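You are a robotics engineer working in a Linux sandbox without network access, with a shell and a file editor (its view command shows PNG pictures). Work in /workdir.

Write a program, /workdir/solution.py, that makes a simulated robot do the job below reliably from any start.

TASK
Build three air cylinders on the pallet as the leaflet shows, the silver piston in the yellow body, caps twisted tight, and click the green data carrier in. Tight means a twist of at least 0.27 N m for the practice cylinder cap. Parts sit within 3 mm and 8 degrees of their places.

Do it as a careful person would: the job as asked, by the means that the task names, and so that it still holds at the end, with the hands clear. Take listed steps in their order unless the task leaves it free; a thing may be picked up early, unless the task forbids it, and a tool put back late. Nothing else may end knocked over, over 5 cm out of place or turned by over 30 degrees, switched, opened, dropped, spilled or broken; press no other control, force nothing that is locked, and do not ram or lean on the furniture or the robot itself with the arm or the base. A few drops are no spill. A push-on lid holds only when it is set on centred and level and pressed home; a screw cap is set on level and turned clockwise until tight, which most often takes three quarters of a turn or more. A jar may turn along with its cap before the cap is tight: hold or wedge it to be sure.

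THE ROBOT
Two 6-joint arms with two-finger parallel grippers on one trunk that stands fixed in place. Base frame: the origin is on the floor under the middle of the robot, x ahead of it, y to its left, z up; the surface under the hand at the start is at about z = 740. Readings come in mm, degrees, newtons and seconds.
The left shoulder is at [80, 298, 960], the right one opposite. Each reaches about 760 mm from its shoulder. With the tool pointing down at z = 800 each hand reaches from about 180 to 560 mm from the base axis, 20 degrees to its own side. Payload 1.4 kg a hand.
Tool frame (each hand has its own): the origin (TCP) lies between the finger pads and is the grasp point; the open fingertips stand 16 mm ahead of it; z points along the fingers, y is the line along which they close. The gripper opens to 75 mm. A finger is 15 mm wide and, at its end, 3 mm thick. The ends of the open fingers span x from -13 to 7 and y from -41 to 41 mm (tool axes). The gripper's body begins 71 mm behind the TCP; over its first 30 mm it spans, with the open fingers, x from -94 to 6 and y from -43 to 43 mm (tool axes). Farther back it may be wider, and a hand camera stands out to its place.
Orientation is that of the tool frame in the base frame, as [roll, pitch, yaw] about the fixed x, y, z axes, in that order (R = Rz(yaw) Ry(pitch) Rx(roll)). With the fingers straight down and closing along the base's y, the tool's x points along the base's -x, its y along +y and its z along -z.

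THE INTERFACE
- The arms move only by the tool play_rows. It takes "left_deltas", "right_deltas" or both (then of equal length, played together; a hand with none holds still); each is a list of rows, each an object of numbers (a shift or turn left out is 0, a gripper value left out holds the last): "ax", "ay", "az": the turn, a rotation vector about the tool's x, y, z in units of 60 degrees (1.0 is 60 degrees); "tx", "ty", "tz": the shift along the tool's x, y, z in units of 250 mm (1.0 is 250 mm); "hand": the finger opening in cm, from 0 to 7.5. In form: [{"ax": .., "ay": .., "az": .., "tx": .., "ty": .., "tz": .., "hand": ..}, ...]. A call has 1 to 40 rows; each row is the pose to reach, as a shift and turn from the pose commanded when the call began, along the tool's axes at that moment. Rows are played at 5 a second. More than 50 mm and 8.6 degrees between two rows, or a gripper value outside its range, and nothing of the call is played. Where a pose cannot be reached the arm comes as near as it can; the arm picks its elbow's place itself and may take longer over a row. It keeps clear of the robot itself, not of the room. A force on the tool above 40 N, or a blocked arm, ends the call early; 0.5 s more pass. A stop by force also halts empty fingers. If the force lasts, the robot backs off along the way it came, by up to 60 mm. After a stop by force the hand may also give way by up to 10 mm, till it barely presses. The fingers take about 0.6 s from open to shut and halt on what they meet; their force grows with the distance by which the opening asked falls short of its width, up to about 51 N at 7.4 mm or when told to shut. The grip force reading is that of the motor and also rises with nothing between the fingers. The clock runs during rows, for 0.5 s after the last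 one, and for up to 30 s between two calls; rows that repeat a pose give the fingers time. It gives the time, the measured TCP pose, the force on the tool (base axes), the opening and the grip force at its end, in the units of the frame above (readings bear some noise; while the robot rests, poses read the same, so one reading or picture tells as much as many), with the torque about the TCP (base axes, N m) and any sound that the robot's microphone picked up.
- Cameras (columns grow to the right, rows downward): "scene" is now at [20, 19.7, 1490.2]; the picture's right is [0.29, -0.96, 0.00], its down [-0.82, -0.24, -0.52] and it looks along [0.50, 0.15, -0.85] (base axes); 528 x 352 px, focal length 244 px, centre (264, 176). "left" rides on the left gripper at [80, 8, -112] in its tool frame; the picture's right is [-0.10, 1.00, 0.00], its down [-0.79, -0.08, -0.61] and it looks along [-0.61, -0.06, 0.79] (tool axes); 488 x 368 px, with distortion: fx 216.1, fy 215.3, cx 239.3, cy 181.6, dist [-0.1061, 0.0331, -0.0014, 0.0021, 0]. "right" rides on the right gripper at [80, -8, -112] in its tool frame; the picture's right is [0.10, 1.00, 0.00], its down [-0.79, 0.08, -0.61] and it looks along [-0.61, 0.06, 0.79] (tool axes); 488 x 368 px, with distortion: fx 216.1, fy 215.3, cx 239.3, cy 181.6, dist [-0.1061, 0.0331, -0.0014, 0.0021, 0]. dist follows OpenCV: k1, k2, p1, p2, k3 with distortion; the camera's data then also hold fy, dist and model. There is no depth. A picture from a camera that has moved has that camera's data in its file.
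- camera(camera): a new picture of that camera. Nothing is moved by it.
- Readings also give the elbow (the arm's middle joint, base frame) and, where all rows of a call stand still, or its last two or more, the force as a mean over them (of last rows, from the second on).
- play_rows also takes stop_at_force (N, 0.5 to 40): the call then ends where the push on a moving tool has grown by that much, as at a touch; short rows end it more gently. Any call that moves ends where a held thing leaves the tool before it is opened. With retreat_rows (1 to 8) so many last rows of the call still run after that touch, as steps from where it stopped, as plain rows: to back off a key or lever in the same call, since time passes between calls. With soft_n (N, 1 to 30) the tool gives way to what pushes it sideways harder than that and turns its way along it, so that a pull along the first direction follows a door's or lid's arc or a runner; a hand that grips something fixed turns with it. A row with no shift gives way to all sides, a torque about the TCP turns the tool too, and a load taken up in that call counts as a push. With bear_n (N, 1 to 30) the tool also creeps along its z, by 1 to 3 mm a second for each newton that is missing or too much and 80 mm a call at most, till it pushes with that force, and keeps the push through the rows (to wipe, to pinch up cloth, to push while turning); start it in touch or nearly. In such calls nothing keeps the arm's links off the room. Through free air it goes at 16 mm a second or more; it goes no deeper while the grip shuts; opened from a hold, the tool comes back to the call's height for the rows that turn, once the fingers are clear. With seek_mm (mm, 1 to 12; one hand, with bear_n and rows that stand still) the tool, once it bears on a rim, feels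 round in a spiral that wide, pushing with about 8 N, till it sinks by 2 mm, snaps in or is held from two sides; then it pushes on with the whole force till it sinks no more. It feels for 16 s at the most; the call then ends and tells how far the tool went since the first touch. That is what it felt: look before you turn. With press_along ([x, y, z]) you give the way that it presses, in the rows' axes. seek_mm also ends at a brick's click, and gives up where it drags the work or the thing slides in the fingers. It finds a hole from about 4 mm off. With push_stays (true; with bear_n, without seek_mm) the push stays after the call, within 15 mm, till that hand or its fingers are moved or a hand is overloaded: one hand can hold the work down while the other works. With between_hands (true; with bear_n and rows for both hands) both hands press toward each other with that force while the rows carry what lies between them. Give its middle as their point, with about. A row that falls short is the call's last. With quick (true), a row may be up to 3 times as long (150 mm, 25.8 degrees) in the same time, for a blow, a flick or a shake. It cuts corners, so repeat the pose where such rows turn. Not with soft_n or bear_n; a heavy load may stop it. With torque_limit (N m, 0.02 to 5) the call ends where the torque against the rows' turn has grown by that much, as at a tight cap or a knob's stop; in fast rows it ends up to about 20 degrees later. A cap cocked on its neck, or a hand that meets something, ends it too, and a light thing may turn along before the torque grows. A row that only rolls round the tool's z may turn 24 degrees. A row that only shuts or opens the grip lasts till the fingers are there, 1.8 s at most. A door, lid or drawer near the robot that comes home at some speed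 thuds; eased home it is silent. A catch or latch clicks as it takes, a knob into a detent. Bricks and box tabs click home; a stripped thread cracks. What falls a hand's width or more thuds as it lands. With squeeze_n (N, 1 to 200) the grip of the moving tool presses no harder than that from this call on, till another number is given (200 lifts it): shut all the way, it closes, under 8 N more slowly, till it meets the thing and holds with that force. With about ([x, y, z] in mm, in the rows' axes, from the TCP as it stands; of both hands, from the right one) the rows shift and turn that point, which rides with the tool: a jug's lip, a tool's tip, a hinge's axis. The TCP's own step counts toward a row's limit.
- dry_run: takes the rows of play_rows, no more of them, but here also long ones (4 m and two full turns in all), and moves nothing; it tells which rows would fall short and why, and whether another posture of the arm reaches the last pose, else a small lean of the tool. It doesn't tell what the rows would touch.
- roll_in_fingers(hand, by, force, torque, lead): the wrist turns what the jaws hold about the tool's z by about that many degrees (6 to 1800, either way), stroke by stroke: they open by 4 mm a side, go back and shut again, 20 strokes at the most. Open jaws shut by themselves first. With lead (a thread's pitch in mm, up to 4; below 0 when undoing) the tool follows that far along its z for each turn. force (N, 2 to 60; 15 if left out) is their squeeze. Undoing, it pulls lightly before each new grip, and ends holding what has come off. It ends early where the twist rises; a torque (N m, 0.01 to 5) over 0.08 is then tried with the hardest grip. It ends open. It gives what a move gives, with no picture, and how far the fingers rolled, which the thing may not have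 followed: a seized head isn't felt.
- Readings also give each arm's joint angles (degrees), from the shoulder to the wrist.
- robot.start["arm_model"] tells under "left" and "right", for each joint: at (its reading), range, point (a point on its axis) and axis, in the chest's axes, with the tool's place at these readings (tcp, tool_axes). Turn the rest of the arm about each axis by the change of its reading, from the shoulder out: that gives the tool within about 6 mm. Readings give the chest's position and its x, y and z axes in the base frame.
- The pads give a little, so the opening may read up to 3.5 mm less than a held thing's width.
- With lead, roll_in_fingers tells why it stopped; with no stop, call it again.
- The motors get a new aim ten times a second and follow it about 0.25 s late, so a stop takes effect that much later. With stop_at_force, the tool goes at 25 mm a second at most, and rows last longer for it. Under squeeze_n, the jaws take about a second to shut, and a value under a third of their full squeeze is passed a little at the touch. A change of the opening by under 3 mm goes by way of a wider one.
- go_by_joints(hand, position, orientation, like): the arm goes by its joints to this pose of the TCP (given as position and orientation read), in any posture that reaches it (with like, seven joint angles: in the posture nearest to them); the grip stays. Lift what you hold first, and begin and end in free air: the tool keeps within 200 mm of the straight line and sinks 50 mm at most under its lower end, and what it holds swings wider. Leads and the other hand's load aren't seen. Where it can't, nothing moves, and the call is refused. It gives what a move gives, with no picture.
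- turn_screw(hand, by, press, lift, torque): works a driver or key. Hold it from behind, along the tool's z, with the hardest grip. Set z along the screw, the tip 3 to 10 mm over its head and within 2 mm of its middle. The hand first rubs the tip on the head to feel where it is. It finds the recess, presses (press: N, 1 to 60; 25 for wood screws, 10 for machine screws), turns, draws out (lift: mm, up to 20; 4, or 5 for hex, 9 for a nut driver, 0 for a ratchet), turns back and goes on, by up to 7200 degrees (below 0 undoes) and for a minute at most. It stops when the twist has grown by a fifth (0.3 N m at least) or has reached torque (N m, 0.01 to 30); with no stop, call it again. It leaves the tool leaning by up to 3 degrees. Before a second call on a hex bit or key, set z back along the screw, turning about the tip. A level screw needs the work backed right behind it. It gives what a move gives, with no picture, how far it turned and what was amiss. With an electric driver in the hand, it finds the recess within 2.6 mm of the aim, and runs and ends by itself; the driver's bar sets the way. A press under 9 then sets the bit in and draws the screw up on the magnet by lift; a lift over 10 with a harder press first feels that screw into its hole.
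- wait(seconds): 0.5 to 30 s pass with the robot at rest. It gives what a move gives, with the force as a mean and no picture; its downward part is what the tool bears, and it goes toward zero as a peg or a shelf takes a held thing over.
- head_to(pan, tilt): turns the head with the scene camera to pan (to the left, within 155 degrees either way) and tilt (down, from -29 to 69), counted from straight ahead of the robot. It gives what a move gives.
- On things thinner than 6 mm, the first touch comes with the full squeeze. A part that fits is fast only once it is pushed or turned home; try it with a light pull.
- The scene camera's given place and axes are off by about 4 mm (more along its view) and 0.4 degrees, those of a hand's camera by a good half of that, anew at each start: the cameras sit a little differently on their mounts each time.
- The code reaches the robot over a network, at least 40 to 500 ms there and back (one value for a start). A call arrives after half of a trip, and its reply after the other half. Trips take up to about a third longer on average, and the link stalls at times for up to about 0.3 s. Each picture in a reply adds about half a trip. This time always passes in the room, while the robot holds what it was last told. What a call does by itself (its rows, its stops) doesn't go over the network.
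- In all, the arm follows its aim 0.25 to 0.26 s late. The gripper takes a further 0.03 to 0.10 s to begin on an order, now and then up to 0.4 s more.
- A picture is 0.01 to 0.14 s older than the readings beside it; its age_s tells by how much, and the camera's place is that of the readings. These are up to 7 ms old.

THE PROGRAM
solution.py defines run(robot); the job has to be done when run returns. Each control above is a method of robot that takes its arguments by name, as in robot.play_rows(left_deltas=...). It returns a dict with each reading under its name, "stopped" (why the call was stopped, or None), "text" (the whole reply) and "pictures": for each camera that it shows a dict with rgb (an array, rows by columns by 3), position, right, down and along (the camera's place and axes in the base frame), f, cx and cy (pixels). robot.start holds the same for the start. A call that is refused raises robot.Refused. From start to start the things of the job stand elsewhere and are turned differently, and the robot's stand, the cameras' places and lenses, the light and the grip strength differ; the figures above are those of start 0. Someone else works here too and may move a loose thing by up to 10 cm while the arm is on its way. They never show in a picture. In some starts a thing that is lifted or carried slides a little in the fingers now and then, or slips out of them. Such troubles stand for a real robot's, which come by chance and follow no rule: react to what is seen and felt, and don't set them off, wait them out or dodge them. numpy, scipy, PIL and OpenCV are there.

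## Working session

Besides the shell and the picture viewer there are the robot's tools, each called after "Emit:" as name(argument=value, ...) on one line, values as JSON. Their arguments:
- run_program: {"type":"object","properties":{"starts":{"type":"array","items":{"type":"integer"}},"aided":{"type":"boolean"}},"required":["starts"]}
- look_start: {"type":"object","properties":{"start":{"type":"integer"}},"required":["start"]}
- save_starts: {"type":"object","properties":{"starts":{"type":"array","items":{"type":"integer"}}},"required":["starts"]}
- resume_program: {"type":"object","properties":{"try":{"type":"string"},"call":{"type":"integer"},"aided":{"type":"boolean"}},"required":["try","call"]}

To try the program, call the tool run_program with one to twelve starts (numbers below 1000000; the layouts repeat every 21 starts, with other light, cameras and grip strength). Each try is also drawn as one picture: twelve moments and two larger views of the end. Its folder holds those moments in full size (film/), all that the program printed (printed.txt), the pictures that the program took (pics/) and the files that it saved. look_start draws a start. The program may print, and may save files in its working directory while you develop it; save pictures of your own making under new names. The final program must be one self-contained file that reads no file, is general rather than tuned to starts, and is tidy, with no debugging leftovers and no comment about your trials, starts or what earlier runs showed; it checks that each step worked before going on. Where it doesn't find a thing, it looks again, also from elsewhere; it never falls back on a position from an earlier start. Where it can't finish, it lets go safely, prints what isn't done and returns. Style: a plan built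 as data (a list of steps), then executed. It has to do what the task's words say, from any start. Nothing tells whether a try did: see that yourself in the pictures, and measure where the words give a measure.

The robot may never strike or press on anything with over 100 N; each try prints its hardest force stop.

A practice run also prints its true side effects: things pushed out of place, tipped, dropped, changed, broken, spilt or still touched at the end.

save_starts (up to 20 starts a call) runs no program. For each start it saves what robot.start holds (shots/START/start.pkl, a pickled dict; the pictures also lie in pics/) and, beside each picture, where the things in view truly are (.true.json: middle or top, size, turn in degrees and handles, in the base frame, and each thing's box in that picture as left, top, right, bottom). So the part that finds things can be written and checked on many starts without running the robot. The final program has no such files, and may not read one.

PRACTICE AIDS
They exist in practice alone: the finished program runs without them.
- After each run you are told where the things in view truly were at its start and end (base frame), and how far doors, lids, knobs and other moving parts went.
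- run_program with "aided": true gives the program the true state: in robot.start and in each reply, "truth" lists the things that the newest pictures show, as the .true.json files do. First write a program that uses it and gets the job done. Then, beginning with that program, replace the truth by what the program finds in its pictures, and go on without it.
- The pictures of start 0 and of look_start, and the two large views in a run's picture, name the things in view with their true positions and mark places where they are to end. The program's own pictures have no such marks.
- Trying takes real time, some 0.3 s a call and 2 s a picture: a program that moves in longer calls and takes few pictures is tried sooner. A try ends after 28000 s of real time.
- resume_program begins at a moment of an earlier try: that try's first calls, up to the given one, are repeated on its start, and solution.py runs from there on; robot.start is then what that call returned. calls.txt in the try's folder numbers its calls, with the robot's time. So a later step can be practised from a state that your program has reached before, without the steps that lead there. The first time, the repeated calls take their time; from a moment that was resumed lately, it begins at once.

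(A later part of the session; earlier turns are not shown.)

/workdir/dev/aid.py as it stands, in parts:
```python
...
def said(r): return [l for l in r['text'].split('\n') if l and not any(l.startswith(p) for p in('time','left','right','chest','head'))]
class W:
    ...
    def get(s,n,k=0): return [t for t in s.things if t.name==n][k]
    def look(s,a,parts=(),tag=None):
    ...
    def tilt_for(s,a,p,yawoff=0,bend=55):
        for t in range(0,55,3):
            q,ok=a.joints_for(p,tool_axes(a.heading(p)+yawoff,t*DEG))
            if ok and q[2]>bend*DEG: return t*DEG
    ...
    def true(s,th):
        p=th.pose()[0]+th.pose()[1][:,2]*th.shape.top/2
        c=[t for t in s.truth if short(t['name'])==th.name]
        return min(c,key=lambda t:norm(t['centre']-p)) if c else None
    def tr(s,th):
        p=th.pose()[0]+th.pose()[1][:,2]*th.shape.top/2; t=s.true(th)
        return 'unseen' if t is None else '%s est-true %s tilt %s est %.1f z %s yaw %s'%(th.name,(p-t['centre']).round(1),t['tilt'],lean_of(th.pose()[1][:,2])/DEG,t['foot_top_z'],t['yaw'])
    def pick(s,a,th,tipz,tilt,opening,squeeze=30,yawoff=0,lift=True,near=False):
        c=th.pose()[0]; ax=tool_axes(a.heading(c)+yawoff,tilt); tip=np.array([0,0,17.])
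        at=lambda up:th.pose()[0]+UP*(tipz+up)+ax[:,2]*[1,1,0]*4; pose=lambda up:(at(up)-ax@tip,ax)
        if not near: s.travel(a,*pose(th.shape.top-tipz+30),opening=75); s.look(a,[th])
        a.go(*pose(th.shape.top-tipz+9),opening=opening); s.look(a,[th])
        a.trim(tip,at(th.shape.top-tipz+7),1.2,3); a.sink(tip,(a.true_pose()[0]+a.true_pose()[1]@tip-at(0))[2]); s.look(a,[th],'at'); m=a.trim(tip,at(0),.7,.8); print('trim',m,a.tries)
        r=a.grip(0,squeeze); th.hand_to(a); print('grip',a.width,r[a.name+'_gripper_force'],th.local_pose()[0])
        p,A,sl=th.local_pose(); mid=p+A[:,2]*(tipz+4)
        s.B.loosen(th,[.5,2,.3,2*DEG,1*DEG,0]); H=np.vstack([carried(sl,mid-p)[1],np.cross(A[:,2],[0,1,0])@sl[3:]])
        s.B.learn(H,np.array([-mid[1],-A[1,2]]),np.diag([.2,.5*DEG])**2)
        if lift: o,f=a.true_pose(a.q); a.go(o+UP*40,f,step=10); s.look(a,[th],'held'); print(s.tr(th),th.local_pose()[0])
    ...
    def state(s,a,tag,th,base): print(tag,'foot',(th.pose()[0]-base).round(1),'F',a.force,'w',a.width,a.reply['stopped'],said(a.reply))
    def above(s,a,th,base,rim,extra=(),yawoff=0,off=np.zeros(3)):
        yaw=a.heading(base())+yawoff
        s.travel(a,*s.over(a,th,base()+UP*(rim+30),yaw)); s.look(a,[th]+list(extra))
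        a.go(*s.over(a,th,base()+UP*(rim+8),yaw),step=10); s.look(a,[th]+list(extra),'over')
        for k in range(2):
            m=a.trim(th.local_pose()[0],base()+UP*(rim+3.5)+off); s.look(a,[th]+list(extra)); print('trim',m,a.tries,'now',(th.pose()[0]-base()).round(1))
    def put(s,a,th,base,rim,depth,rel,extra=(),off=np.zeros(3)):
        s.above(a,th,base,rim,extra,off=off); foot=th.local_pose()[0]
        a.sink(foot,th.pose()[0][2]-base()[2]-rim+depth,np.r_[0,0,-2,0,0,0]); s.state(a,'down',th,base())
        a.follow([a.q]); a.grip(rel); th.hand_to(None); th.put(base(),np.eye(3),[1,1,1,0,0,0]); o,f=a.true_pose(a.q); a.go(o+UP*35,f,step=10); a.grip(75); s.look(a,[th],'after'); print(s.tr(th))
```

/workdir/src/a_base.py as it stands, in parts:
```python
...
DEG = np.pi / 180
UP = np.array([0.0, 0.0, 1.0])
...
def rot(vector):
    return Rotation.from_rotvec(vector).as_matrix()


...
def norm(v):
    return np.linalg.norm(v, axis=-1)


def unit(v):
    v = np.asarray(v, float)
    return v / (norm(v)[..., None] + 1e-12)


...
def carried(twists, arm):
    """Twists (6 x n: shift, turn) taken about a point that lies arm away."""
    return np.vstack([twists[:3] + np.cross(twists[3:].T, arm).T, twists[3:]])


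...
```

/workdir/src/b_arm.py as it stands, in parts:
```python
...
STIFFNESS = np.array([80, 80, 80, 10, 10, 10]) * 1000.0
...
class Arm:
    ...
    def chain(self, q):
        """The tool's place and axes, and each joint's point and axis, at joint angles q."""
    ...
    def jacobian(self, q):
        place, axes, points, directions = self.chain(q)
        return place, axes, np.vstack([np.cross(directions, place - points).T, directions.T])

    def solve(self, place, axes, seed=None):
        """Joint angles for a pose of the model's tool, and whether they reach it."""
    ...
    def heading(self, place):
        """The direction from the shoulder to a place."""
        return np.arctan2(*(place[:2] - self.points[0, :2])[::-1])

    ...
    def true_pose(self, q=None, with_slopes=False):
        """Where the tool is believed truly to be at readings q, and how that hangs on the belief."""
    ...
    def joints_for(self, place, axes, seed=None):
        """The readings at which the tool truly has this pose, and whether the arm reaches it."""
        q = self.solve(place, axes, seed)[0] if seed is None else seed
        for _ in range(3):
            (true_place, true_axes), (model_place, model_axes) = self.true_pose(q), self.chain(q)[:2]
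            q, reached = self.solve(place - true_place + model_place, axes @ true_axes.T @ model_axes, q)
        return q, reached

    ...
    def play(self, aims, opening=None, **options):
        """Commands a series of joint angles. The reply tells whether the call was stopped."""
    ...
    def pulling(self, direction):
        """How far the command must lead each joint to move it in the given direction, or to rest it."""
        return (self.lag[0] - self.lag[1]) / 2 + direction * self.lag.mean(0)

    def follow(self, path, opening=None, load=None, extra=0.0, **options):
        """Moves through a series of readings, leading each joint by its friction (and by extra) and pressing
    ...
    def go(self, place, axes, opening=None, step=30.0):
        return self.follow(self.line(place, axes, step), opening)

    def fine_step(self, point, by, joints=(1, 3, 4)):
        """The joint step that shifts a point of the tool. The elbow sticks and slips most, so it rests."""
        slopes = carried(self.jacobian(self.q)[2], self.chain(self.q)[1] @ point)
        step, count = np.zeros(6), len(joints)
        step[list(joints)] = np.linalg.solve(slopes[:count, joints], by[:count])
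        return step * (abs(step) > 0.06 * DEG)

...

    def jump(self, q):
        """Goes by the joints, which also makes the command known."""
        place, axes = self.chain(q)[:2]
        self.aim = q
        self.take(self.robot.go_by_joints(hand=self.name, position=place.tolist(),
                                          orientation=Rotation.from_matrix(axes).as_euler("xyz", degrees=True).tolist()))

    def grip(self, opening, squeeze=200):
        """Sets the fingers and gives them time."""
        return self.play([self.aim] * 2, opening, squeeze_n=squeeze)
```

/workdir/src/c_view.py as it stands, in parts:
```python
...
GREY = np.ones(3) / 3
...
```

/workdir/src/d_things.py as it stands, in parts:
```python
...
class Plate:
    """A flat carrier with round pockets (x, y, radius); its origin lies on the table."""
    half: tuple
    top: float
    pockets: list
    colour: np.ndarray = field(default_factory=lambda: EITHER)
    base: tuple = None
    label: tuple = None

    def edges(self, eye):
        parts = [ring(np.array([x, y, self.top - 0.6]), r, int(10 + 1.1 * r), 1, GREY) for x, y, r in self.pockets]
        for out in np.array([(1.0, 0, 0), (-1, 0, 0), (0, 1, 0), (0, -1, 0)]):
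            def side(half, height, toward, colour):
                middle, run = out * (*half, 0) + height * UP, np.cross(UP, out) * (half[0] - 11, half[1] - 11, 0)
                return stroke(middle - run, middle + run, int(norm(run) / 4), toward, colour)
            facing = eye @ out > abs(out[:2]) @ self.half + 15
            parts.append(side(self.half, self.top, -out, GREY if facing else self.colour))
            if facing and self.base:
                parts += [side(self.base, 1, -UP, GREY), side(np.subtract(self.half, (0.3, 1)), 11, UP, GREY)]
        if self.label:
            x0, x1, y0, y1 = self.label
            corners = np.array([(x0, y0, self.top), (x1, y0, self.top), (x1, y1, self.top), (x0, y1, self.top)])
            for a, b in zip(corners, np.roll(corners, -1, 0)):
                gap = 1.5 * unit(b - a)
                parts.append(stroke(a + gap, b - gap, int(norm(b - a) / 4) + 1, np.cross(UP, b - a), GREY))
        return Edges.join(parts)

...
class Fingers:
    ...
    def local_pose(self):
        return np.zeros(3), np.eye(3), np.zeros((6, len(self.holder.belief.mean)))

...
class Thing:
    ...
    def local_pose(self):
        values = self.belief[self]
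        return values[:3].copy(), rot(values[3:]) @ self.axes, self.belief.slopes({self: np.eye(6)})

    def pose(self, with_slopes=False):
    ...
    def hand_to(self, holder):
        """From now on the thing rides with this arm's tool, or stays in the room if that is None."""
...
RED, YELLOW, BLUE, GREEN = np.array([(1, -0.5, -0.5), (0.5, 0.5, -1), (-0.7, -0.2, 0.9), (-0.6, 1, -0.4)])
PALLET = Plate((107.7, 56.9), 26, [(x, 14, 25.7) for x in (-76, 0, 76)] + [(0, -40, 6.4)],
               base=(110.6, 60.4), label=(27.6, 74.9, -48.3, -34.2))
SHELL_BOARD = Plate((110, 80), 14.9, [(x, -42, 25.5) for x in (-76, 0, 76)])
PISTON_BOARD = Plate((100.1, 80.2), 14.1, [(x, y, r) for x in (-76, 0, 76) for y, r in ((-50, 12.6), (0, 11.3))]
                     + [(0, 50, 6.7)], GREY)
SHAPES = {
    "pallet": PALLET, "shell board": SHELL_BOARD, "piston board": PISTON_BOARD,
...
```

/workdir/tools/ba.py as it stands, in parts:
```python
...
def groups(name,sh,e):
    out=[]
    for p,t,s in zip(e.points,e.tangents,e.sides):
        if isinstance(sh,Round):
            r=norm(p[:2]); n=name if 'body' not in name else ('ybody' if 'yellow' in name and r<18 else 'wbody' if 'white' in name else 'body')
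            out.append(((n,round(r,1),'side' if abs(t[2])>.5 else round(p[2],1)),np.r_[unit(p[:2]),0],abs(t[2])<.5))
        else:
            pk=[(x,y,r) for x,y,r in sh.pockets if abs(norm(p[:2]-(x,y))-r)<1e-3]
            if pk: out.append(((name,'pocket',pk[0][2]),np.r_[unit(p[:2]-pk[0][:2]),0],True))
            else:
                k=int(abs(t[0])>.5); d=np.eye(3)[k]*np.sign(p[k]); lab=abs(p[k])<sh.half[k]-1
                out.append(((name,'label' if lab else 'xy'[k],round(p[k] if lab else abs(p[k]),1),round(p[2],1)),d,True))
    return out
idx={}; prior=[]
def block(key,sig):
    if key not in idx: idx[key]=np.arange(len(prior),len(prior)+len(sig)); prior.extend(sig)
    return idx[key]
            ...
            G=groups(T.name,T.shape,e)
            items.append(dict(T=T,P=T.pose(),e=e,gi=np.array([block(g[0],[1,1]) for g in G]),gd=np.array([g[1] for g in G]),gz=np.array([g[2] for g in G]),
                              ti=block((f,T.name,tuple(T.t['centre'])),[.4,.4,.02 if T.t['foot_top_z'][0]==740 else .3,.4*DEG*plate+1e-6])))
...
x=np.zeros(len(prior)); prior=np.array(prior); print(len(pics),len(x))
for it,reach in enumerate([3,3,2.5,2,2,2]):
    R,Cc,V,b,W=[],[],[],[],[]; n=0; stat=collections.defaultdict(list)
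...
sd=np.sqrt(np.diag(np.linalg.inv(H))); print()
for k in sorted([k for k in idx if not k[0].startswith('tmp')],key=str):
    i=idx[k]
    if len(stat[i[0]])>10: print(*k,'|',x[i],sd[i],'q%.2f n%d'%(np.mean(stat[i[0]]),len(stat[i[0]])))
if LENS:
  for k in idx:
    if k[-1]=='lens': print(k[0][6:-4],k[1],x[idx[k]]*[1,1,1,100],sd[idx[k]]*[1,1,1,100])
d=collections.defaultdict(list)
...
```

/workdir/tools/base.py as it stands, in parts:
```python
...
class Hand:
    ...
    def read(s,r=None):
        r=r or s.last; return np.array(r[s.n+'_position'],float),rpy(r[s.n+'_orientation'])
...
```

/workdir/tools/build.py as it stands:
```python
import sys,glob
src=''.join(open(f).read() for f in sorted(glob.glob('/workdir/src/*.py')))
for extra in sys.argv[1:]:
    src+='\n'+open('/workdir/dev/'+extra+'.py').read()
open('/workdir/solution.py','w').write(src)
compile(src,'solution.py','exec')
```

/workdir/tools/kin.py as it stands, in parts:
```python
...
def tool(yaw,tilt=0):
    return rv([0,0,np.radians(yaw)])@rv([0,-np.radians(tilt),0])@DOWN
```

View /workdir/tmp/a.png

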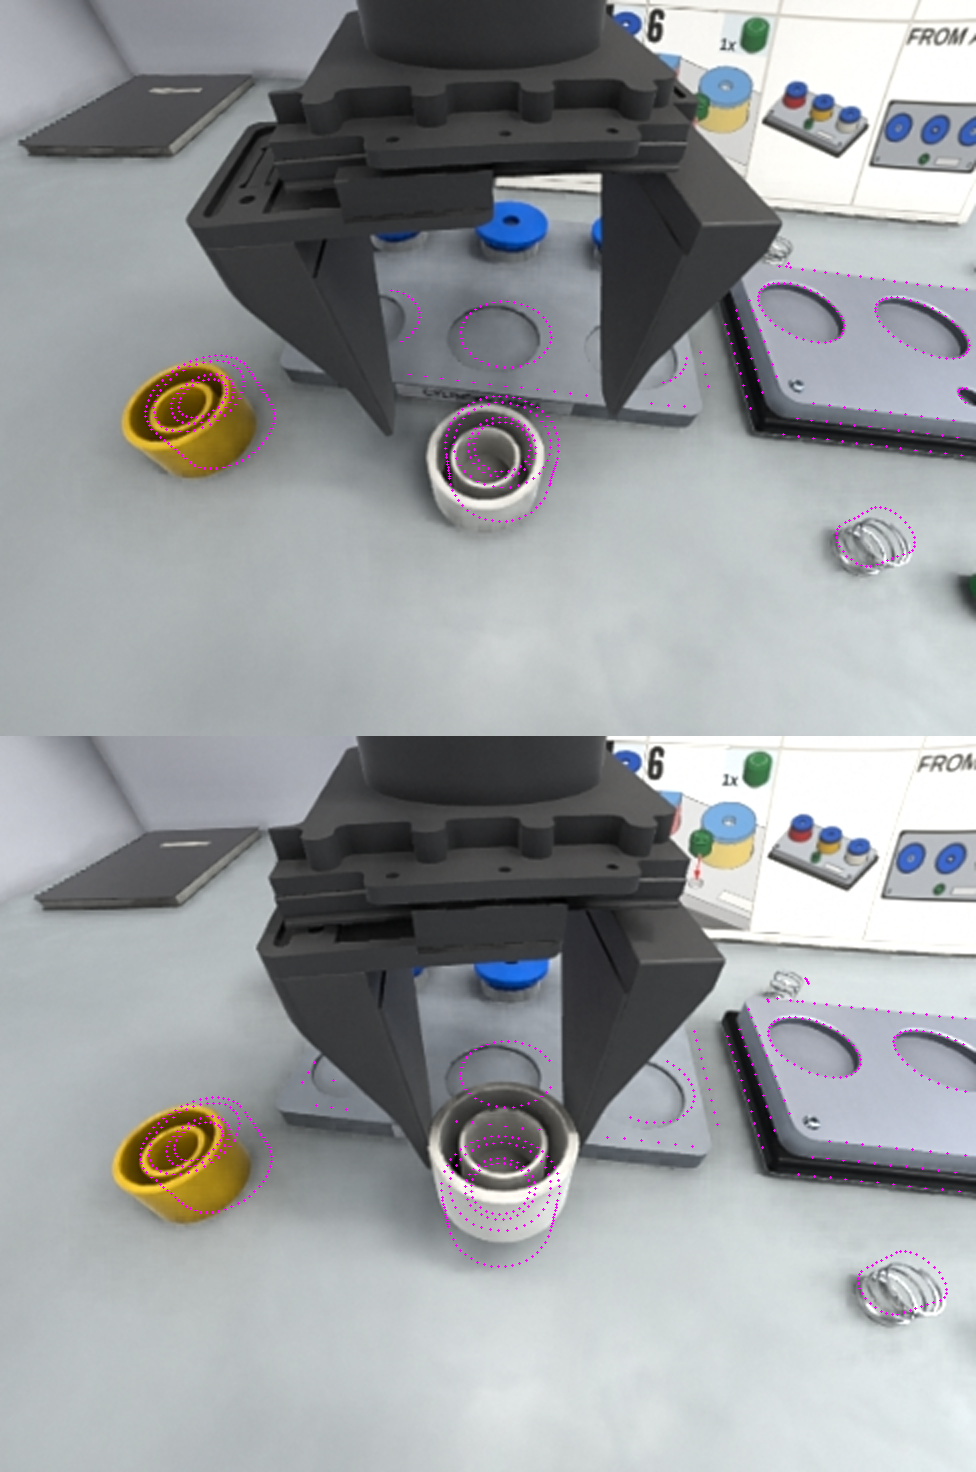

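```bash
cd /workdir && python - <<'E'
import pickle
for k in (0,1,2,3,7,9):
    s=pickle.load(open(f'shots/{k}/start.pkl','rb'))
    print(k,[(c,p['f'],p.get('fy'),p['cx'],p['cy'],p.get('dist')) for c,p in s['pictures'].items() if c!='right'])
E
python - <<'E'
s=open('/workdir/tools/ba.py').read()
s=s.replace("if pk: out.append(((name,'pocket',pk[0][2]),np.r_[unit(p[:2]-pk[0][:2]),0],True))","""if pk:
                d=unit(p[:2]-pk[0][:2]); k=int(abs(d[1])>abs(d[0])); out.append(((name,'pocket',pk[0][2])+((pk[0][0],'xy'[k],int(np.sign(d[k]))) if name=='pallet' else ()),np.r_[d,0],True))""")
s=s.replace("round(p[k] if lab else abs(p[k]),1)","round(p[k] if lab or name=='pallet' else abs(p[k]),1)")
s=s.replace("if len(stat[i[0]])>10:","if len(stat[i[0]])>10 and k[0]=='pallet':")
s+='''
print([(k[0][6:-4],(rot(-UP*0)@x[idx[k]][:3]).round(1)[:2],(x[idx[k]][3]/DEG).round(1)) for k in idx if len(k)==3 and k[1]=='pallet' and k[0].startswith('tmp')])
'''
open('/workdir/tmp/ba2.py','w').write(s)
E
python tmp/ba2.py 0
```

```text
0 [('scene', 243.5, None, 264.0, 176.0, None), ('left', 216.1, 215.3, 239.3, 181.6, array([-0.1061,  0.0331, -0.0014,  0.0021,  0.    ]))]
1 [('scene', 271.9, None, 264.0, 176.0, None), ('left', 216.1, 215.3, 239.3, 181.6, array([-0.1061,  0.0331, -0.0014,  0.0021,  0.    ]))]
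2 [('scene', 218.3, None, 264.0, 176.0, None), ('left', 216.1, 215.3, 239.3, 181.6, array([-0.1061,  0.0331, -0.0014,  0.0021,  0.    ]))]
3 [('scene', 264.5, None, 264.0, 176.0, None), ('left', 216.1, 215.3, 239.3, 181.6, array([-0.1061,  0.0331, -0.0014,  0.0021,  0.    ]))]
7 [('scene', 237.0, None, 264.0, 176.0, None), ('left', 216.1, 215.3, 239.3, 181.6, array([-0.1061,  0.0331, -0.0014,  0.0021,  0.    ]))]
9 [('scene', 267.8, None, 264.0, 176.0, None), ('left', 216.1, 215.3, 239.3, 181.6, array([-0.1061,  0.0331, -0.0014,  0.0021,  0.    ]))]
251 2364
rms 0.536 rms 0.389 rms 0.327 rms 0.282 rms 0.276 rms 0.272 
pallet label -34.2 26.0 | [-0.16  0.48] [0.03 0.14] q0.87 n1831
pallet label -48.3 26.0 | [-0.31  0.49] [0.03 0.14] q0.79 n1819
pallet label 27.6 26.0 | [-0.12  0.53] [0.04 0.15] q0.86 n634
pallet label 74.9 26.0 | [-0.35  0.55] [0.05 0.15] q0.84 n578
pallet pocket 25.7 -76 x -1 | [-0.41 -0.48] [0.04 0.14] q0.81 n1093
pallet pocket 25.7 -76 x 1 | [0.38 0.28] [0.03 0.14] q0.87 n1191
pallet pocket 25.7 -76 y -1 | [0.06 0.39] [0.04 0.14] q0.83 n1225
pallet pocket 25.7 -76 y 1 | [-0.13 -0.36] [0.05 0.14] q0.86 n1228
pallet pocket 25.7 0 x -1 | [-0.11 -0.37] [0.03 0.14] q0.87 n1414
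pallet pocket 25.7 0 x 1 | [-0.15 -0.17] [0.03 0.14] q0.92 n1411
pallet pocket 25.7 0 y -1 | [ 0.05 -0.04] [0.03 0.14] q0.91 n1597
pallet pocket 25.7 0 y 1 | [-0.31 -0.22] [0.04 0.14] q0.93 n1472
pallet pocket 25.7 76 x -1 | [ 0.19 -0.03] [0.04 0.14] q0.89 n1182
pallet pocket 25.7 76 x 1 | [-0.57 -0.31] [0.05 0.14] q0.92 n1002
pallet pocket 25.7 76 y -1 | [-0.16 -0.22] [0.03 0.14] q0.91 n1380
pallet pocket 25.7 76 y 1 | [-0.14 -0.46] [0.04 0.14] q0.93 n1161
pallet pocket 6.4 0 x -1 | [-0.07 -0.12] [0.04 0.15] q0.77 n598
pallet pocket 6.4 0 x 1 | [0.04 0.16] [0.04 0.14] q0.77 n783
pallet pocket 6.4 0 y -1 | [-0.76 -0.13] [0.04 0.15] q0.89 n585
pallet pocket 6.4 0 y 1 | [ 1.05 -0.36] [0.04 0.16] q0.78 n641
pallet x -107.4 11.0 | [-0.92 -0.64] [0.13 0.39] q0.68 n244
pallet x -107.7 26.0 | [-0.48  0.54] [0.04 0.14] q0.78 n1311
pallet x -110.6 1.0 | [-0.47  0.  ] [0.1  0.34] q0.70 n257
pallet x 107.4 11.0 | [-0.39  0.74] [0.11 0.31] q0.89 n149
pallet x 107.7 26.0 | [-0.5   0.29] [0.05 0.14] q0.86 n1303
pallet x 110.6 1.0 | [-0.21 -0.45] [0.13 0.35] q0.87 n140
pallet y -55.9 11.0 | [-0.43 -0.48] [0.05 0.16] q0.78 n1825
pallet y -56.9 26.0 | [-0.39  0.04] [0.03 0.14] q0.91 n3239
pallet y -60.4 1.0 | [-0.02  1.01] [0.04 0.17] q0.81 n1754
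pallet y 55.9 11.0 | [-0.52  1.44] [0.11 0.25] q0.76 n403
pallet y 56.9 26.0 | [-1.25  0.66] [0.04 0.14] q0.72 n3112
pallet y 60.4 1.0 | [-1.36 -0.19] [0.11 0.3 ] q0.56 n417
{'pallet': (12, np.float64(0.59)), 'black piston': (14, np.float64(0.48)), 'shell board': (10, np.float64(0.36)), 'spring': (24, np.float64(0.43)), 'carrier': (8, np.float64(0.53)), 'red body': (5, np.float64(0.21)), 'piston board': (8, np.float64(0.46)), 'silver piston': (4, np.float64(0.24)), 'white body': (14, np.float64(0.36)), 'cap': (27, np.float64(0.27)), 'yellow body': (4, np.float64(0.37))}
[('005_start17', array([-0. , -0.9]), np.float64(-0.2)), ('005_start3', array([ 0.5, -0.7]), np.float64(-0.4)), ('005_start9', array([-0.1, -0.7]), np.float64(0.1)), ('006_start13', array([0.5, 0.9]), np.float64(0.3)), ('006_start15', array([ 0.5, -0.5]), np.float64(-0.1)), ('006_start2', array([ 0.3, -0.2]), np.float64(0.4)), ('006_start4', array([ 0.2, -0.3]), np.float64(-0.2)), ('006_start6', array([ 0.8, -0.4]), np.float64(-0.5)), ('006_start6', array([0.5, 1.6]), np.float64(0.1)), ('006_start7', array([-0.3,  0.4]), np.float64(-0.4)), ('010_start0', array([1. , 0.1]), np.float64(-0.1)), ('011_start0', array([0.7, 0.7]), np.float64(0.1)), ('012_start0', array([ 0.4, -1. ]), np.float64(-0.2))]
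```

```bash
cd /workdir && python - <<'E'
s=open('src/d_things.py').read()
old=s[s.index('PALLET = Plate('):s.index('SHELL_BOARD =')]
s=s.replace(old,'''PALLET = Plate((107.2, 56.1), 26.2, [(x, 14.3, 25.6) for x in (-75.6, 0, 75.6)] + [(0, -38.7, 6.5)],
               base=(110.3, 59.8), label=(27.5, 74.6, -47.6, -33.6))
''')
s=s.replace("side(np.subtract(self.half, (0.3, 1)), 11, UP, GREY)","side(np.subtract(self.half, 0.6), 11.2, UP, GREY)").replace('self.top - 0.6]','self.top - 0.5]')
open('src/d_things.py','w').write(s)
s=open('tmp/ba2.py').read()
s=s.replace("((pk[0][0],'xy'[k],int(np.sign(d[k]))) if name=='pallet' else ())","(pk[0][0],'xy'[k],int(np.sign(d[k])))").replace("p[k] if lab or name=='pallet' else abs(p[k])","p[k]")
s=s.replace("block(g[0],[1,1])","block(g[0],[1,.15 if 'pocket' in g[0] else 1])")
a=s.index("for k in sorted([k for k in idx"); b=s.index("if LENS:")
s=s[:a]+'''pk=collections.defaultdict(dict)
for k in sorted([k for k in idx if not k[0].startswith('tmp')],key=str):
    i=idx[k]
    if k[1]=='pocket': pk[k[0],k[2],k[3]][k[4:]]=x[i]
    elif len(stat[i[0]])>10 and (k[0]=='pallet' or 'board' in k[0]): print(*k,'|',x[i],'q%.2f n%d'%(np.mean(stat[i[0]]),len(stat[i[0]])))
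for k,v in pk.items():
    g=lambda a,s:v.get((a,s),np.zeros(2))[0]; print(*k,'dx %.2f dy %.2f dr %.2f dz %.2f'%((g('x',1)-g('x',-1))/1.8,(g('y',1)-g('y',-1))/1.8,*np.mean(list(v.values()),0)))
'''+s[b:s.index("print([(k[0][6:-4]")]
s=s.replace("    if k[-1]=='lens': print(k[0][6:-4],k[1],x[idx[k]]*[1,1,1,100],sd[idx[k]]*[1,1,1,100])","    if k[-1]=='lens': print(k[0][11:-4],k[1][0],(x[idx[k]]*[1,1,1,100]).round(1),end='; ')")
open('tmp/ba2.py','w').write(s)
E
python tools/gather.py runs/017_start0; python tmp/ba2.py 1
```

```text
runs/017_start0 48 160
283 2680
rms 0.643 rms 0.388 rms 0.317 rms 0.271 rms 0.265 rms 0.262 
pallet label -33.6 26.2 | [-0.12  0.76] q0.83 n2112
pallet label -47.6 26.2 | [-0.2   0.78] q0.72 n2084
pallet label 27.5 26.2 | [-0.08  0.96] q0.82 n733
pallet label 74.6 26.2 | [-0.28  1.01] q0.78 n664
pallet x -106.6 11.2 | [-1.11 -2.45] q0.69 n374
pallet x -107.2 26.2 | [-0.48  0.85] q0.81 n1595
pallet x -110.3 1.0 | [-0.66  0.32] q0.70 n394
pallet x 106.6 11.2 | [0.08 0.79] q0.87 n149
pallet x 107.2 26.2 | [-0.31  0.52] q0.89 n1478
pallet x 110.3 1.0 | [-0.27 -0.43] q0.87 n140
pallet y -55.5 11.2 | [-1.04 -0.73] q0.75 n1980
pallet y -56.1 26.2 | [-0.19  0.33] q0.94 n3810
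pallet y -59.8 1.0 | [0.11 1.93] q0.85 n1982
pallet y 55.5 11.2 | [0.07 1.9 ] q0.85 n387
pallet y 56.1 26.2 | [-0.25  1.04] q0.73 n3502
pallet y 59.8 1.0 | [-0.35  2.19] q0.84 n411
piston board x -100.1 14.1 | [-0.14 -0.17] q0.91 n634
piston board x 100.1 14.1 | [-0.07 -0.32] q0.95 n559
piston board y -80.2 14.1 | [-0.06 -0.02] q0.98 n1031
piston board y 80.2 14.1 | [ 0.12 -0.06] q0.98 n527
shell board x -110.0 14.9 | [0.04 0.05] q0.76 n559
shell board x 110.0 14.9 | [-0.15 -0.09] q0.78 n1459
shell board y -80.0 14.9 | [-0.08 -0.03] q0.96 n1030
shell board y 80.0 14.9 | [-0.31  0.6 ] q0.59 n840
pallet 25.6 -75.6 dx 0.39 dy 0.02 dr -0.06 dz 0.14
pallet 25.6 0 dx -0.03 dy -0.13 dr -0.12 dz 0.06
pallet 25.6 75.6 dx -0.32 dy 0.11 dr -0.14 dz 0.00
pallet 6.5 0 dx 0.12 dy 0.29 dr 0.06 dz 0.04
piston board 11.3 -76 dx 0.14 dy 0.09 dr 0.08 dz -0.01
piston board 11.3 0 dx 0.09 dy -0.09 dr 0.03 dz 0.02
piston board 11.3 76 dx -0.18 dy 0.04 dr -0.05 dz 0.02
piston board 12.6 -76 dx 0.18 dy -0.05 dr 0.02 dz -0.12
piston board 12.6 0 dx 0.03 dy -0.07 dr -0.02 dz -0.02
piston board 12.6 76 dx -0.20 dy -0.02 dr -0.06 dz -0.07
piston board 6.7 0 dx 0.12 dy 0.14 dr -0.03 dz 0.08
shell board 25.5 -76 dx 0.05 dy -0.06 dr -0.01 dz -0.06
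shell board 25.5 0 dx -0.01 dy -0.10 dr 0.03 dz 0.04
shell board 25.5 76 dx -0.19 dy -0.08 dr 0.06 dz -0.19
tart17 l [-0.7 -1.  -2.1  0.1]; tart17 r [-0.9 -1.6 -0.7 -0.3]; tart3 l [ 1.1 -0.6  0.2 -0. ]; tart3 r [-1.2 -0.3 -3.  -0.1]; tart9 l [ 1.3 -1.9  0.2 -0.3]; tart9 r [ 0.8 -0.2 -0.5  0. ]; tart13 l [ 0.2 -0.3 -1.3 -0. ]; tart13 r [ 0.7 -0.3  1.5 -0.1]; tart15 l [ 0.9 -0.7 -0.3  0.1]; tart15 r [-0.9 -1.2 -0.5  0.2]; tart2 l [-0.2 -1.2 -3.1  0. ]; tart2 r [ 2.2  1.6 -0.2 -0.2]; tart4 l [-0.5 -0.4 -2.9  0.3]; tart4 r [-0.4  0.3 -0.9  0.3]; tart6 l [-0.9 -1.3 -1.  -0.1]; tart6 r [-1.3  0.2 -0.5 -0.2]; tart7 l [ 2.3 -0.   1.  -0.2]; tart7 r [ 1.3  2.   0.3 -0.3]; tart0 l [ 2.  -1.   0.3  0.3]; tart0 l [ 1.1 -0.  -1.4  0.3]; tart0 l [ 0.5 -0.6 -2.1  0.1]; tart0 l [ 1.2 -0.8 -0.8  0.2]; {'pallet': (13, np.float64(0.53)), 'black piston': (12, np.float64(0.48)), 'shell board': (11, np.float64(0.26)), 'spring': (26, np.float64(0.38)), 'carrier': (9, np.float64(0.47)), 'red body': (5, np.float64(0.48)), 'piston board': (8, np.float64(0.27)), 'silver piston': (4, np.float64(0.24)), 'white body': (15, np.float64(0.32)), 'cap': (30, np.float64(0.23)), 'yellow body': (4, np.float64(0.25))}
```

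```bash
cd /workdir && sed -i "s/block(g\[0\],\[1,.15 if 'pocket' in g\[0\] else 1\])/block(g[0],[3,3])/; s/\[3,3,2.5,2,2,2\]/[3,3,3,2.5,2,2,2,2]/" tmp/ba2.py && python tmp/ba2.py 0.4 | cut -c1-400; python -c "
import json
for t in json.load(open('shots/0/pics/000_scene.true.json'))['things']:
    if 'pallet' in t['name'] or 'board' in t['name']: print(t)"
```

```text
283 2680
rms 0.643 rms 0.388 rms 0.35 rms 0.302 rms 0.265 rms 0.263 rms 0.261 rms 0.259 
pallet label -33.6 26.2 | [-0.22  1.19] q0.83 n2112
pallet label -47.6 26.2 | [-0.33  1.22] q0.72 n2082
pallet label 27.5 26.2 | [-0.15  1.33] q0.82 n730
pallet label 74.6 26.2 | [-0.45  1.38] q0.78 n664
pallet x -106.6 11.2 | [-2. -4.] q0.66 n373
pallet x -107.2 26.2 | [-0.74  1.38] q0.83 n1595
pallet x -110.3 1.0 | [-0.32  4.19] q0.75 n394
pallet x 106.6 11.2 | [-0.28  0.82] q0.87 n149
pallet x 107.2 26.2 | [-0.54  0.92] q0.88 n1478
pallet x 110.3 1.0 | [-0.74 -0.78] q0.86 n140
pallet y -55.5 11.2 | [-1.17 -0.24] q0.76 n1980
pallet y -56.1 26.2 | [-0.35  0.77] q0.94 n3807
pallet y -59.8 1.0 | [-0.03  2.47] q0.84 n1983
pallet y 55.5 11.2 | [0.14 2.56] q0.87 n388
pallet y 56.1 26.2 | [-0.31  1.31] q0.73 n3499
pallet y 59.8 1.0 | [-0.33  2.81] q0.88 n410
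piston board x -100.1 14.1 | [-0.09 -0.37] q0.94 n633
piston board x 100.1 14.1 | [ 0.02 -0.48] q0.95 n559
piston board y -80.2 14.1 | [-0.07 -0.22] q0.98 n1032
piston board y 80.2 14.1 | [-0.13  0.06] q0.98 n521
shell board x -110.0 14.9 | [ 0.14 -0.66] q0.76 n558
shell board x 110.0 14.9 | [-0.11 -0.83] q0.85 n1459
shell board y -80.0 14.9 | [-0.05 -0.57] q0.96 n1030
shell board y 80.0 14.9 | [-0.44  0.3 ] q0.59 n837
pallet 25.6 -75.6 dx 0.55 dy 0.03 dr -0.12 dz 0.54
pallet 25.6 0 dx -0.03 dy -0.13 dr -0.16 dz 0.41
pallet 25.6 75.6 dx -0.48 dy 0.16 dr -0.18 dz 0.32
pallet 6.5 0 dx 0.09 dy 0.40 dr 0.04 dz 0.46
piston board 11.3 -76 dx 0.09 dy 0.15 dr 0.11 dz -0.20
piston board 11.3 0 dx 0.10 dy -0.11 dr 0.04 dz -0.10
piston board 11.3 76 dx -0.10 dy -0.02 dr -0.04 dz -0.01
piston board 12.6 -76 dx 0.13 dy 0.02 dr 0.05 dz -0.40
piston board 12.6 0 dx 0.05 dy -0.04 dr -0.01 dz -0.23
piston board 12.6 76 dx -0.11 dy 0.00 dr -0.04 dz -0.31
piston board 6.7 0 dx 0.11 dy -0.01 dr 0.00 dz 0.14
shell board 25.5 -76 dx -0.02 dy -0.07 dr 0.03 dz -0.78
shell board 25.5 0 dx -0.00 dy -0.10 dr 0.06 dz -0.54
shell board 25.5 76 dx -0.18 dy -0.04 dr 0.12 dz -0.88
tart17 l [-0.  -0.7 -0.8  0.1]; tart17 r [-0.4 -1.2  0.  -0.2]; tart3 l [ 0.8 -0.4  0.3 -0.1]; tart3 r [-0.3 -0.4 -1.  -0.1]; tart9 l [ 0.9 -1.3 -0.3 -0.2]; tart9 r [ 0.2 -0.1 -0.4 -0. ]; tart13 l [-0.1  0.2 -0.2 -0.1]; tart13 r [0.1 0.2 0.5 0. ]; tart15 l [ 0.3 -0.4 -0.2  0. ]; tart15 r [-0.2 -0.5  0.1  0.1]; tart2 l [ 0.5 -1.  -1.4 -0.1]; tart2 r [ 1.   0.9 -0.5 -0.3]; tart4 l [ 0.  -0.  -1.2  0
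{'name': 'practice pallet', 'centre': [490.0, 135.0, 754.0], 'size': [220.0, 120.0, 28.0], 'yaw': -90.0, 'tilt': 0, 'foot_top_z': [740.0, 768.0], 'box': [236, 150, 292, 188]}
{'name': 'cylinder shell board', 'centre': [510.0, 385.0, 753.0], 'size': [220.0, 160.0, 27.0], 'yaw': -90.0, 'tilt': 0, 'foot_top_z': [740.0, 767.0], 'box': [183, 136, 242, 175]}
{'name': 'piston and spring board', 'centre': [519.0, -116.0, 747.0], 'size': [200.0, 160.0, 14.0], 'yaw': -88.0, 'tilt': 0, 'foot_top_z': [740.0, 754.0], 'box': [329, 160, 370, 208]}
```

```bash
cd /workdir && python - <<'E'
s=open('src/d_things.py').read()
old=s[s.index('PALLET = Plate('):s.index('SHAPES = {')]
s=s.replace(old,'''PALLET = Plate((106.6, 55.8), 27.4, [(x, 14.3, 25.45) for x in (-75, 0, 75)] + [(0, -38.3, 6.5)], 26.3,
               base=(109.8, 59.6), label=(27.35, 74.15, -47.3, -33.4))
SHELL_BOARD = Plate((110, 79.9), 14.3, [(x, -42, 25.55) for x in (-76, 0, 76)], 13.7)
PISTON_BOARD = Plate((100.1, 80.1), 13.9, [(x, y, r) for x in (-76, 0, 76) for y, r in ((-50, 12.6), (0, 11.3))]
                     + [(0, 50, 6.7)], 13.5, GREY)
''')
s=s.replace("    pockets: list\n","    pockets: list\n    lip: float\n").replace("self.top - 0.5]","self.lip]")
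s=s.replace("side(self.base, 1, -UP, GREY), side(np.subtract(self.half, 0.6), 11.2, UP, GREY)","side(self.base, 3, -UP, GREY)")
open('src/d_things.py','w').write(s)
s=open('src/b_arm.py').read()
old=s[s.index('    def fine_step(self'):s.index('    def jump(self')]
new='''    def fine_step(self, point, by, joints):
        """The step of some joints that shifts a point of the tool. The elbow sticks and slips most, so it rests."""
        slopes = carried(self.jacobian(self.q)[2], self.chain(self.q)[1] @ point)[:3]
        step = np.zeros(6)
        step[[1, 3, 4]] = np.linalg.solve(slopes[:, [1, 3, 4]], by)
        return step * (abs(step) > 0.06 * DEG) * np.isin(np.arange(6), joints)

    def dip(self, point):
        """The step of the shoulder alone that lowers a point of the tool by 1 mm, and the point's shift."""
        slope = carried(self.jacobian(self.q)[2], self.chain(self.q)[1] @ point)[:3, 1]
        return -np.eye(6)[1] / slope[2], -slope / slope[2]

    def sink(self, point, depth, pace=3.0, **options):
        """Lowers a point of the tool by a short way, slowly, along the shoulder's arc."""
        step, count = self.dip(point)[0] * depth, int(abs(depth) / pace) + 1
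        return self.follow([self.q + step * share for share in np.arange(1, count + 1) / count], **options)

    def at(self, point):
        place, axes = self.true_pose()
        return place + axes @ point

    def trim(self, point, target, above=0.0, across=0.5, height=1.5):
        """Brings a point of the tool to where sinking by above takes it to a target close by.
        Returns how far it would then miss it sideways, and how far it is above."""
        extra = np.zeros(6)
        for attempt in range(16):
            slant, miss, ease = self.dip(point)[1], target - self.at(point), 1 + attempt / 15
            aside = miss + slant * miss[2]
            if attempt < 10 and abs(miss[2] + above) > height * ease:
                step = self.fine_step(point, miss - slant * above, (1, 3, 4))
            elif attempt < 15 and norm(aside) > across * ease:
                step = self.fine_step(point, aside, (3, 4))
            else:
                self.tries = attempt
                return norm(aside), -miss[2]
            before = self.q
            self.follow([self.q + step], extra=extra)
            extra = (extra + 0.15 * DEG) * (step != 0) * (abs(self.q - before) < 0.05 * DEG)

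'''
s=s.replace(old,new)
open('src/b_arm.py','w').write(s)
s=open('dev/aid.py').read()
s=s.replace("a.trim(tip,at(th.shape.top-tipz+7),1.2,3); a.sink(tip,(a.true_pose()[0]+a.true_pose()[1]@tip-at(0))[2]); s.look(a,[th],'at'); m=a.trim(tip,at(0),.7,.8); print('trim',m,a.tries)",
"m=a.trim(tip,at(0),th.shape.top-tipz+7,1.2,3); a.sink(tip,m[1]); s.look(a,[th],'at'); m=a.trim(tip,at(0),0,.7,.6); print('trim',np.array(m),a.tries,'roll %.1f'%(a.true_pose()[1][2,1]/DEG))")
s=s.replace("m=a.trim(th.local_pose()[0],base()+UP*(rim+3.5)+off); s.look(a,[th]+list(extra)); print('trim',m,a.tries,'now',(th.pose()[0]-base()).round(1))",
"m=a.trim(th.local_pose()[0],base()+UP*(rim-.5)+off,4.5); s.look(a,[th]+list(extra)); print('trim',np.array(m),a.tries,end=' ')")
s=s.replace(",np.r_[0,0,-2,0,0,0]); s.state",",load=np.zeros(6)); s.state")
open('dev/aid.py','w').write(s)
E
python tools/drift.py runs/010_start0 4 | cut -c1-170
cat > dev/e10.py <<'E'
def run(robot):
    w=W(robot); a=w.arms['left']; pal=w.get('pallet')
    def seat(x,y,z): p,A=pal.pose(); return p+A@[x,y,z]
    x=max((-75,75),key=lambda x:norm(seat(x,14,0)[:2]-(60,300)))
    wb=w.get('white body'); base=lambda:seat(x,14.3,22)
    t=max(w.tilt_for(a,base()+UP*50,45*DEG,45),w.tilt_for(a,wb.pose()[0]+UP*50)); print('tilt',t/DEG,base())
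    w.pick(a,wb,14,t,68); w.put(a,wb,base,6,7,62)
    base=lambda:wb.pose()[0]
    cap=min([x for x in w.things if x.name=='cap'],key=lambda x:x.pose()[0][1])
    t2=max(t,w.tilt_for(a,cap.pose()[0]+UP*50)); w.pick(a,cap,5,t2,62,squeeze=30)
    w.put(a,cap,lambda:base()+UP*23,7,4,62,[wb]); th=cap; del cap.t
    def twist(by,press,n,side=0):
        c=th.pose()[0]+UP*10; o,f=a.true_pose(a.q); q=a.q; load=np.r_[-side*np.sin(a.heading(c)),side*np.cos(a.heading(c)),-press*.8,0,0,0]
        lj=lambda q:carried(a.jacobian(q)[2],f@[0,0,15]).T@load/STIFFNESS
        a.play([q+a.pulling(0)+lj(q)*k for k in(.4,.7,1,1)]); print('press',press,side,a.force,a.reply['stopped'])
        for k in range(1,n+1):
            path=[]; load[2]-=.8*(press-a.force[2])
            for j in (1,2,3):
                R=rot(-UP*by*(k-1+j/3)*DEG); q0=q; q,ok=a.joints_for(c+R@(o-c),R@f,q)
                way=np.sign(q-q0)*(abs(q-q0)>.02*DEG); path.append(q+a.pulling(way)+lj(q))
            r=a.play(path+path[-1:]); rr=robot.camera(camera='left'); w.truth=rr['truth']
            T={t['name'][-4:]:t for t in w.truth if norm(np.array(t['centre'])[:2]-c[:2])<9}
            fr=np.linalg.solve(a.jacobian(a.q)[2].T,(a.aim-a.q-a.pulling(way))*STIFFNESS)
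            print(k*by,ok,way.astype(int),'F',a.force,'Mz',r['left_moment'][2],'net',fr[:3].round(0),(fr[5]/1000).round(2),'body',T['body']['yaw'],'rel',(T[' cap']['yaw']-T['body']['yaw'])%360,T['body']['tilt'],r['stopped'],said(r))
            if r['stopped']: break
    for press,side in ((20,0),(34,0),(33,8)):
        w.pick(a,cap,8.5,t,62,squeeze=200,yawoff=40*DEG,lift=False,near=True)
        twist(10 if press>20 else 15,press,8 if press>20 else 4,side)
        a.follow([a.q]*2); a.grip(60); th.hand_to(None); th.put(base()+UP*23,np.eye(3),[1,1,.3,0,0,0]); o,f=a.true_pose(a.q); a.go(o+UP*18,f,step=10)
    dc=w.get('carrier'); base=lambda:seat(0,-38.3,22)
    w.pick(a,dc,10,0,40); w.above(a,dc,base,6); foot=dc.local_pose()[0]
    a.sink(foot,dc.pose()[0][2]-base()[2]-3,load=np.zeros(6)); w.state(a,'in',dc,base())
    for k in range(6):
        a.play([a.aim+a.dip(foot)[0]*3]*3); w.state(a,'push',dc,base())
    w.look(a); print(w.tr(dc)); a.follow([a.q]*2); a.grip(35); dc.hand_to(None); o,f=a.true_pose(a.q); a.go(o+UP*30,f,step=10); w.look(a,[dc],'end'); print(w.tr(dc))
E
python tools/build.py aid e10 log
```

```text
4  | pall q0.78 n195 s5 [-7.4  3.1  4.3] off [ 0.1 -0.8  0. ]
8  | pall q0.73 n184 s0 [0.1 0.  0. ] off [ 0.1 -0.8  0. ]
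12  | pall q0.68 n176 s2 [-0.8 -0.4  0.8] off [ 0.1 -0.8  0. ]
16  | pall q0.85 n88 s4 [-2.3  0.1  0.6] off [ 0.1 -0.9  0. ] | shel q0.72 n85 s2 [-0.3 -0.1  1.1] off [-0.2  0.8 -0. ]
20  | pall q0.79 n171 s0 [0.  0.1 0. ] off [ 0.1 -0.8  0. ]
24  | pall q0.81 n83 s1 [-0.2 -0.1 -0.5] off [ 0.1 -0.8  0. ] | shel q0.83 n73 s3 [0.  0.3 0.6] off [-0.1  0.8 -0. ]
28  | pall q0.75 n172 s1 [-0.   0.1  0.6] off [ 0.  -0.9  0. ]
32  | pall q0.89 n64 s2 [ 0.8 -1.  -0.1] off [ 0.  -0.8  0. ] | shel q0.82 n64 s1 [-0.2 -0.3 -0.2] off [-0.1  0.8 -0. ]
36  | pall q0.79 n229 s0 [-0.4 -0.4 -0. ] off [ 0.  -0.8  0. ]
[ 1.83  1.6  -1.65] [-0.17  0.04  0.05]
```

Emit:
run_program(starts=[0], aided=true)

```text
start 0: the program ran to its end; ended at 286 s after 200 calls; force stops 0; side effects: none; picture: runs/018_start0/film.png
truly, at the start (base frame, mm): practice pallet middle [490.0, 135.0, 754.0], turned -90.0 degrees; red practice cylinder body middle [558.0, 531.0, 755.0], turned -24.0 degrees; black practice piston middle [477.0, -264.0, 754.0], turned -2.0 degrees; practice spring middle [374.0, 209.0, 750.0], turned -38.0 degrees; yellow practice cylinder body middle [393.0, 520.0, 755.0], turned -164.0 degrees; silver practice piston middle [608.0, 6.0, 754.0], turned -43.0 degrees; practice spring middle [584.0, 194.0, 750.0], turned 44.0 degrees; white practice cylinder body middle [389.0, 378.0, 755.0], turned 120.0 degrees; black practice piston middle [402.0, -17.0, 754.0], turned 133.0 degrees; practice spring middle [361.0, -37.0, 750.0], turned 171.0 degrees; practice cylinder cap middle [552.0, 461.0, 768.0], turned -90.0 degrees; practice cylinder cap middle [552.0, 385.0, 768.0], turned -90.0 degrees; practice cylinder cap middle [552.0, 309.0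, 768.0], turned -90.0 degrees; data carrier middle [361.0, 157.0, 750.0], turned 161.0 degrees; cylinder shell board middle [510.0, 385.0, 753.0], turned -90.0 degrees; piston and spring board middle [519.0, -116.0, 747.0], turned -88.0 degrees
truly, at the end (base frame, mm): practice pallet middle [490.0, 135.0, 754.0], turned -90.0 degrees; black practice piston middle [477.0, -264.0, 754.0], turned -2.0 degrees; practice spring middle [374.0, 209.0, 750.0], turned -38.0 degrees; yellow practice cylinder body middle [393.0, 520.0, 755.0], turned -164.0 degrees; practice spring middle [584.0, 194.0, 750.0], turned 44.0 degrees; white practice cylinder body middle [504.0, 61.0, 777.0], turned 75.0 degrees; black practice piston middle [402.0, -17.0, 754.0], turned 133.0 degrees; practice spring middle [361.0, -37.0, 750.0], turned 171.0 degrees; practice cylinder cap middle [504.0, 61.0, 791.0], turned 169.0 degrees; data carrier middle [452.0, 135.0, 772.0], turned 130.0 degrees; cylinder shell board middle [510.0, 385.0, 753.0], turned -90.0 degrees; piston and spring board middle [519.0, -116.0, 747.0], turned -88.0 degrees; air cylinder leaflet middle [760.0, 204.0, 873.0], turned -86.0 degrees

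look at  pallet q0.87 n209 s1 [-0.1  0.2  0.2] cap q0.89 n68 s0 [-0.2  0.1  0.2]
trim [0.5 0.4] 3 roll 0.4
grip 46.4 50.8 [ 2.24  0.31 25.51]
press 34 0 [ 5.3 -4.  25.5] None
10 True [ 1 -1  1 -1 -1 -1] F [ 5.5 -4.3 26.6] Mz 0.18 net [ 11.  -6. -30.] -0.1 body 73.0 rel 100.0 0 None []
20 True [ 1 -1  1 -1 -1 -1] F [-6.1  4.9  1.6] Mz -0.16 net [ 22. -12.  -1.] 0.27 body 74.0 rel 94.0 1 stopped in row 3 (left hand): the arm was blocked; the commanded pose is now the measured one ['stops so far: 1', 'stopped in row 3 (left hand): the arm was blocked; the commanded pose is now the measured one']
look at  pallet q0.86 n191 s2 [-0.1 -0.4 -0.3] cap q0.89 n68 s2 [-0.2 -0.4  0.4]
trim [2.76 3.42] 15 roll 0.6
grip 0.0 31.0 [ 3.75  7.65 28.57]
press 33 8 [-3.9 -4.4 22.6] None
10 True [ 0 -1  1 -1 -1 -1] F [ 2.7 -9.3 27.7] Mz 0.14 net [  3.   7. -31.] -0.63 body 76.0 rel 94.0 0 None ['stops so far: 1']
20 True [ 0 -1  1 -1 -1 -1] F [-5.9  3.8  2. ] Mz -0.1 net [ 33. -20.  -1.] 0.59 body 76.0 rel 94.0 0 stopped in row 3 (left hand): the arm was blocked (hand on something outside); the commanded pose is now the measured one ['stops so far: 2', 'stopped in row 3 (left hand): the arm was blocked (hand on something outside); the commanded pose is now the measured one']
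look at  shell  q0.69 n71 s3 [-1.3  0.3  1. ] carrie q0.92 n73 s2 [-0.5 -0.8 -0.5]
trim [ 0.64 -0.3 ] 13 roll 12.2
grip 19.1 30.0 [ 0.46 -1.87 26.86]
look held  carrie q0.85 n49 s0 [0.1 0.1 0.2]
carrier est-true [-1.4  0.1  0. ] tilt 8 est 12.4 z [777.0, 801.0] yaw 159.0 [ 0.53 -0.18 27.08]
look over  pallet q0.89 n159 s2 [-0.7  0.5  0.1] carrie q0.89 n48 s0 [-0.  -0.2 -0.1]
trim [0.15 3.93] 1 trim [0.31 3.91] 0 in foot [-0.8  0.1  4.3] F [-5.7  4.3  4.5] w 18.7 None ['stops so far: 2']
push foot [-0.6  0.   4.3] F [-3.7  2.   3.8] w 18.7 None ['stops so far: 2']
push foot [-0.7 -0.1  4.2] F [-5.   2.7  6.2] w 18.7 None ['stops so far: 2']
push foot [-1.  -0.3  2.7] F [-6.8  4.4  6.4] w 18.7 None ['stops so far: 2']
push foot [-0.8 -0.4  2.6] F [-4.8  3.4  8.2] w 18.7 None ['stops so far: 2']
push foot [-1.  -0.4  1.6] F [-6.6  3.   8.2] w 18.7 None ['stops so far: 2']
push foot [-0.8 -0.2  0.7] F [-4.4  2.2  8.3] w 18.7 None ['heard: snap', 'stops so far: 2']
carrier est-true [-0.3 -0.7  0.4] tilt 1 est 0.8 z [762.0, 782.0] yaw 130.0
look end  pallet q0.89 n161 s1 [ 0.4 -0.2  0.2] carrie q0.93 n73 s2 [0.5 0.3 0. ]
carrier est-true [-0.2 -1.   0.3] tilt 1 est 0.7 z [762.0, 782.0] yaw 130.0
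calls 201 cpu 9
```

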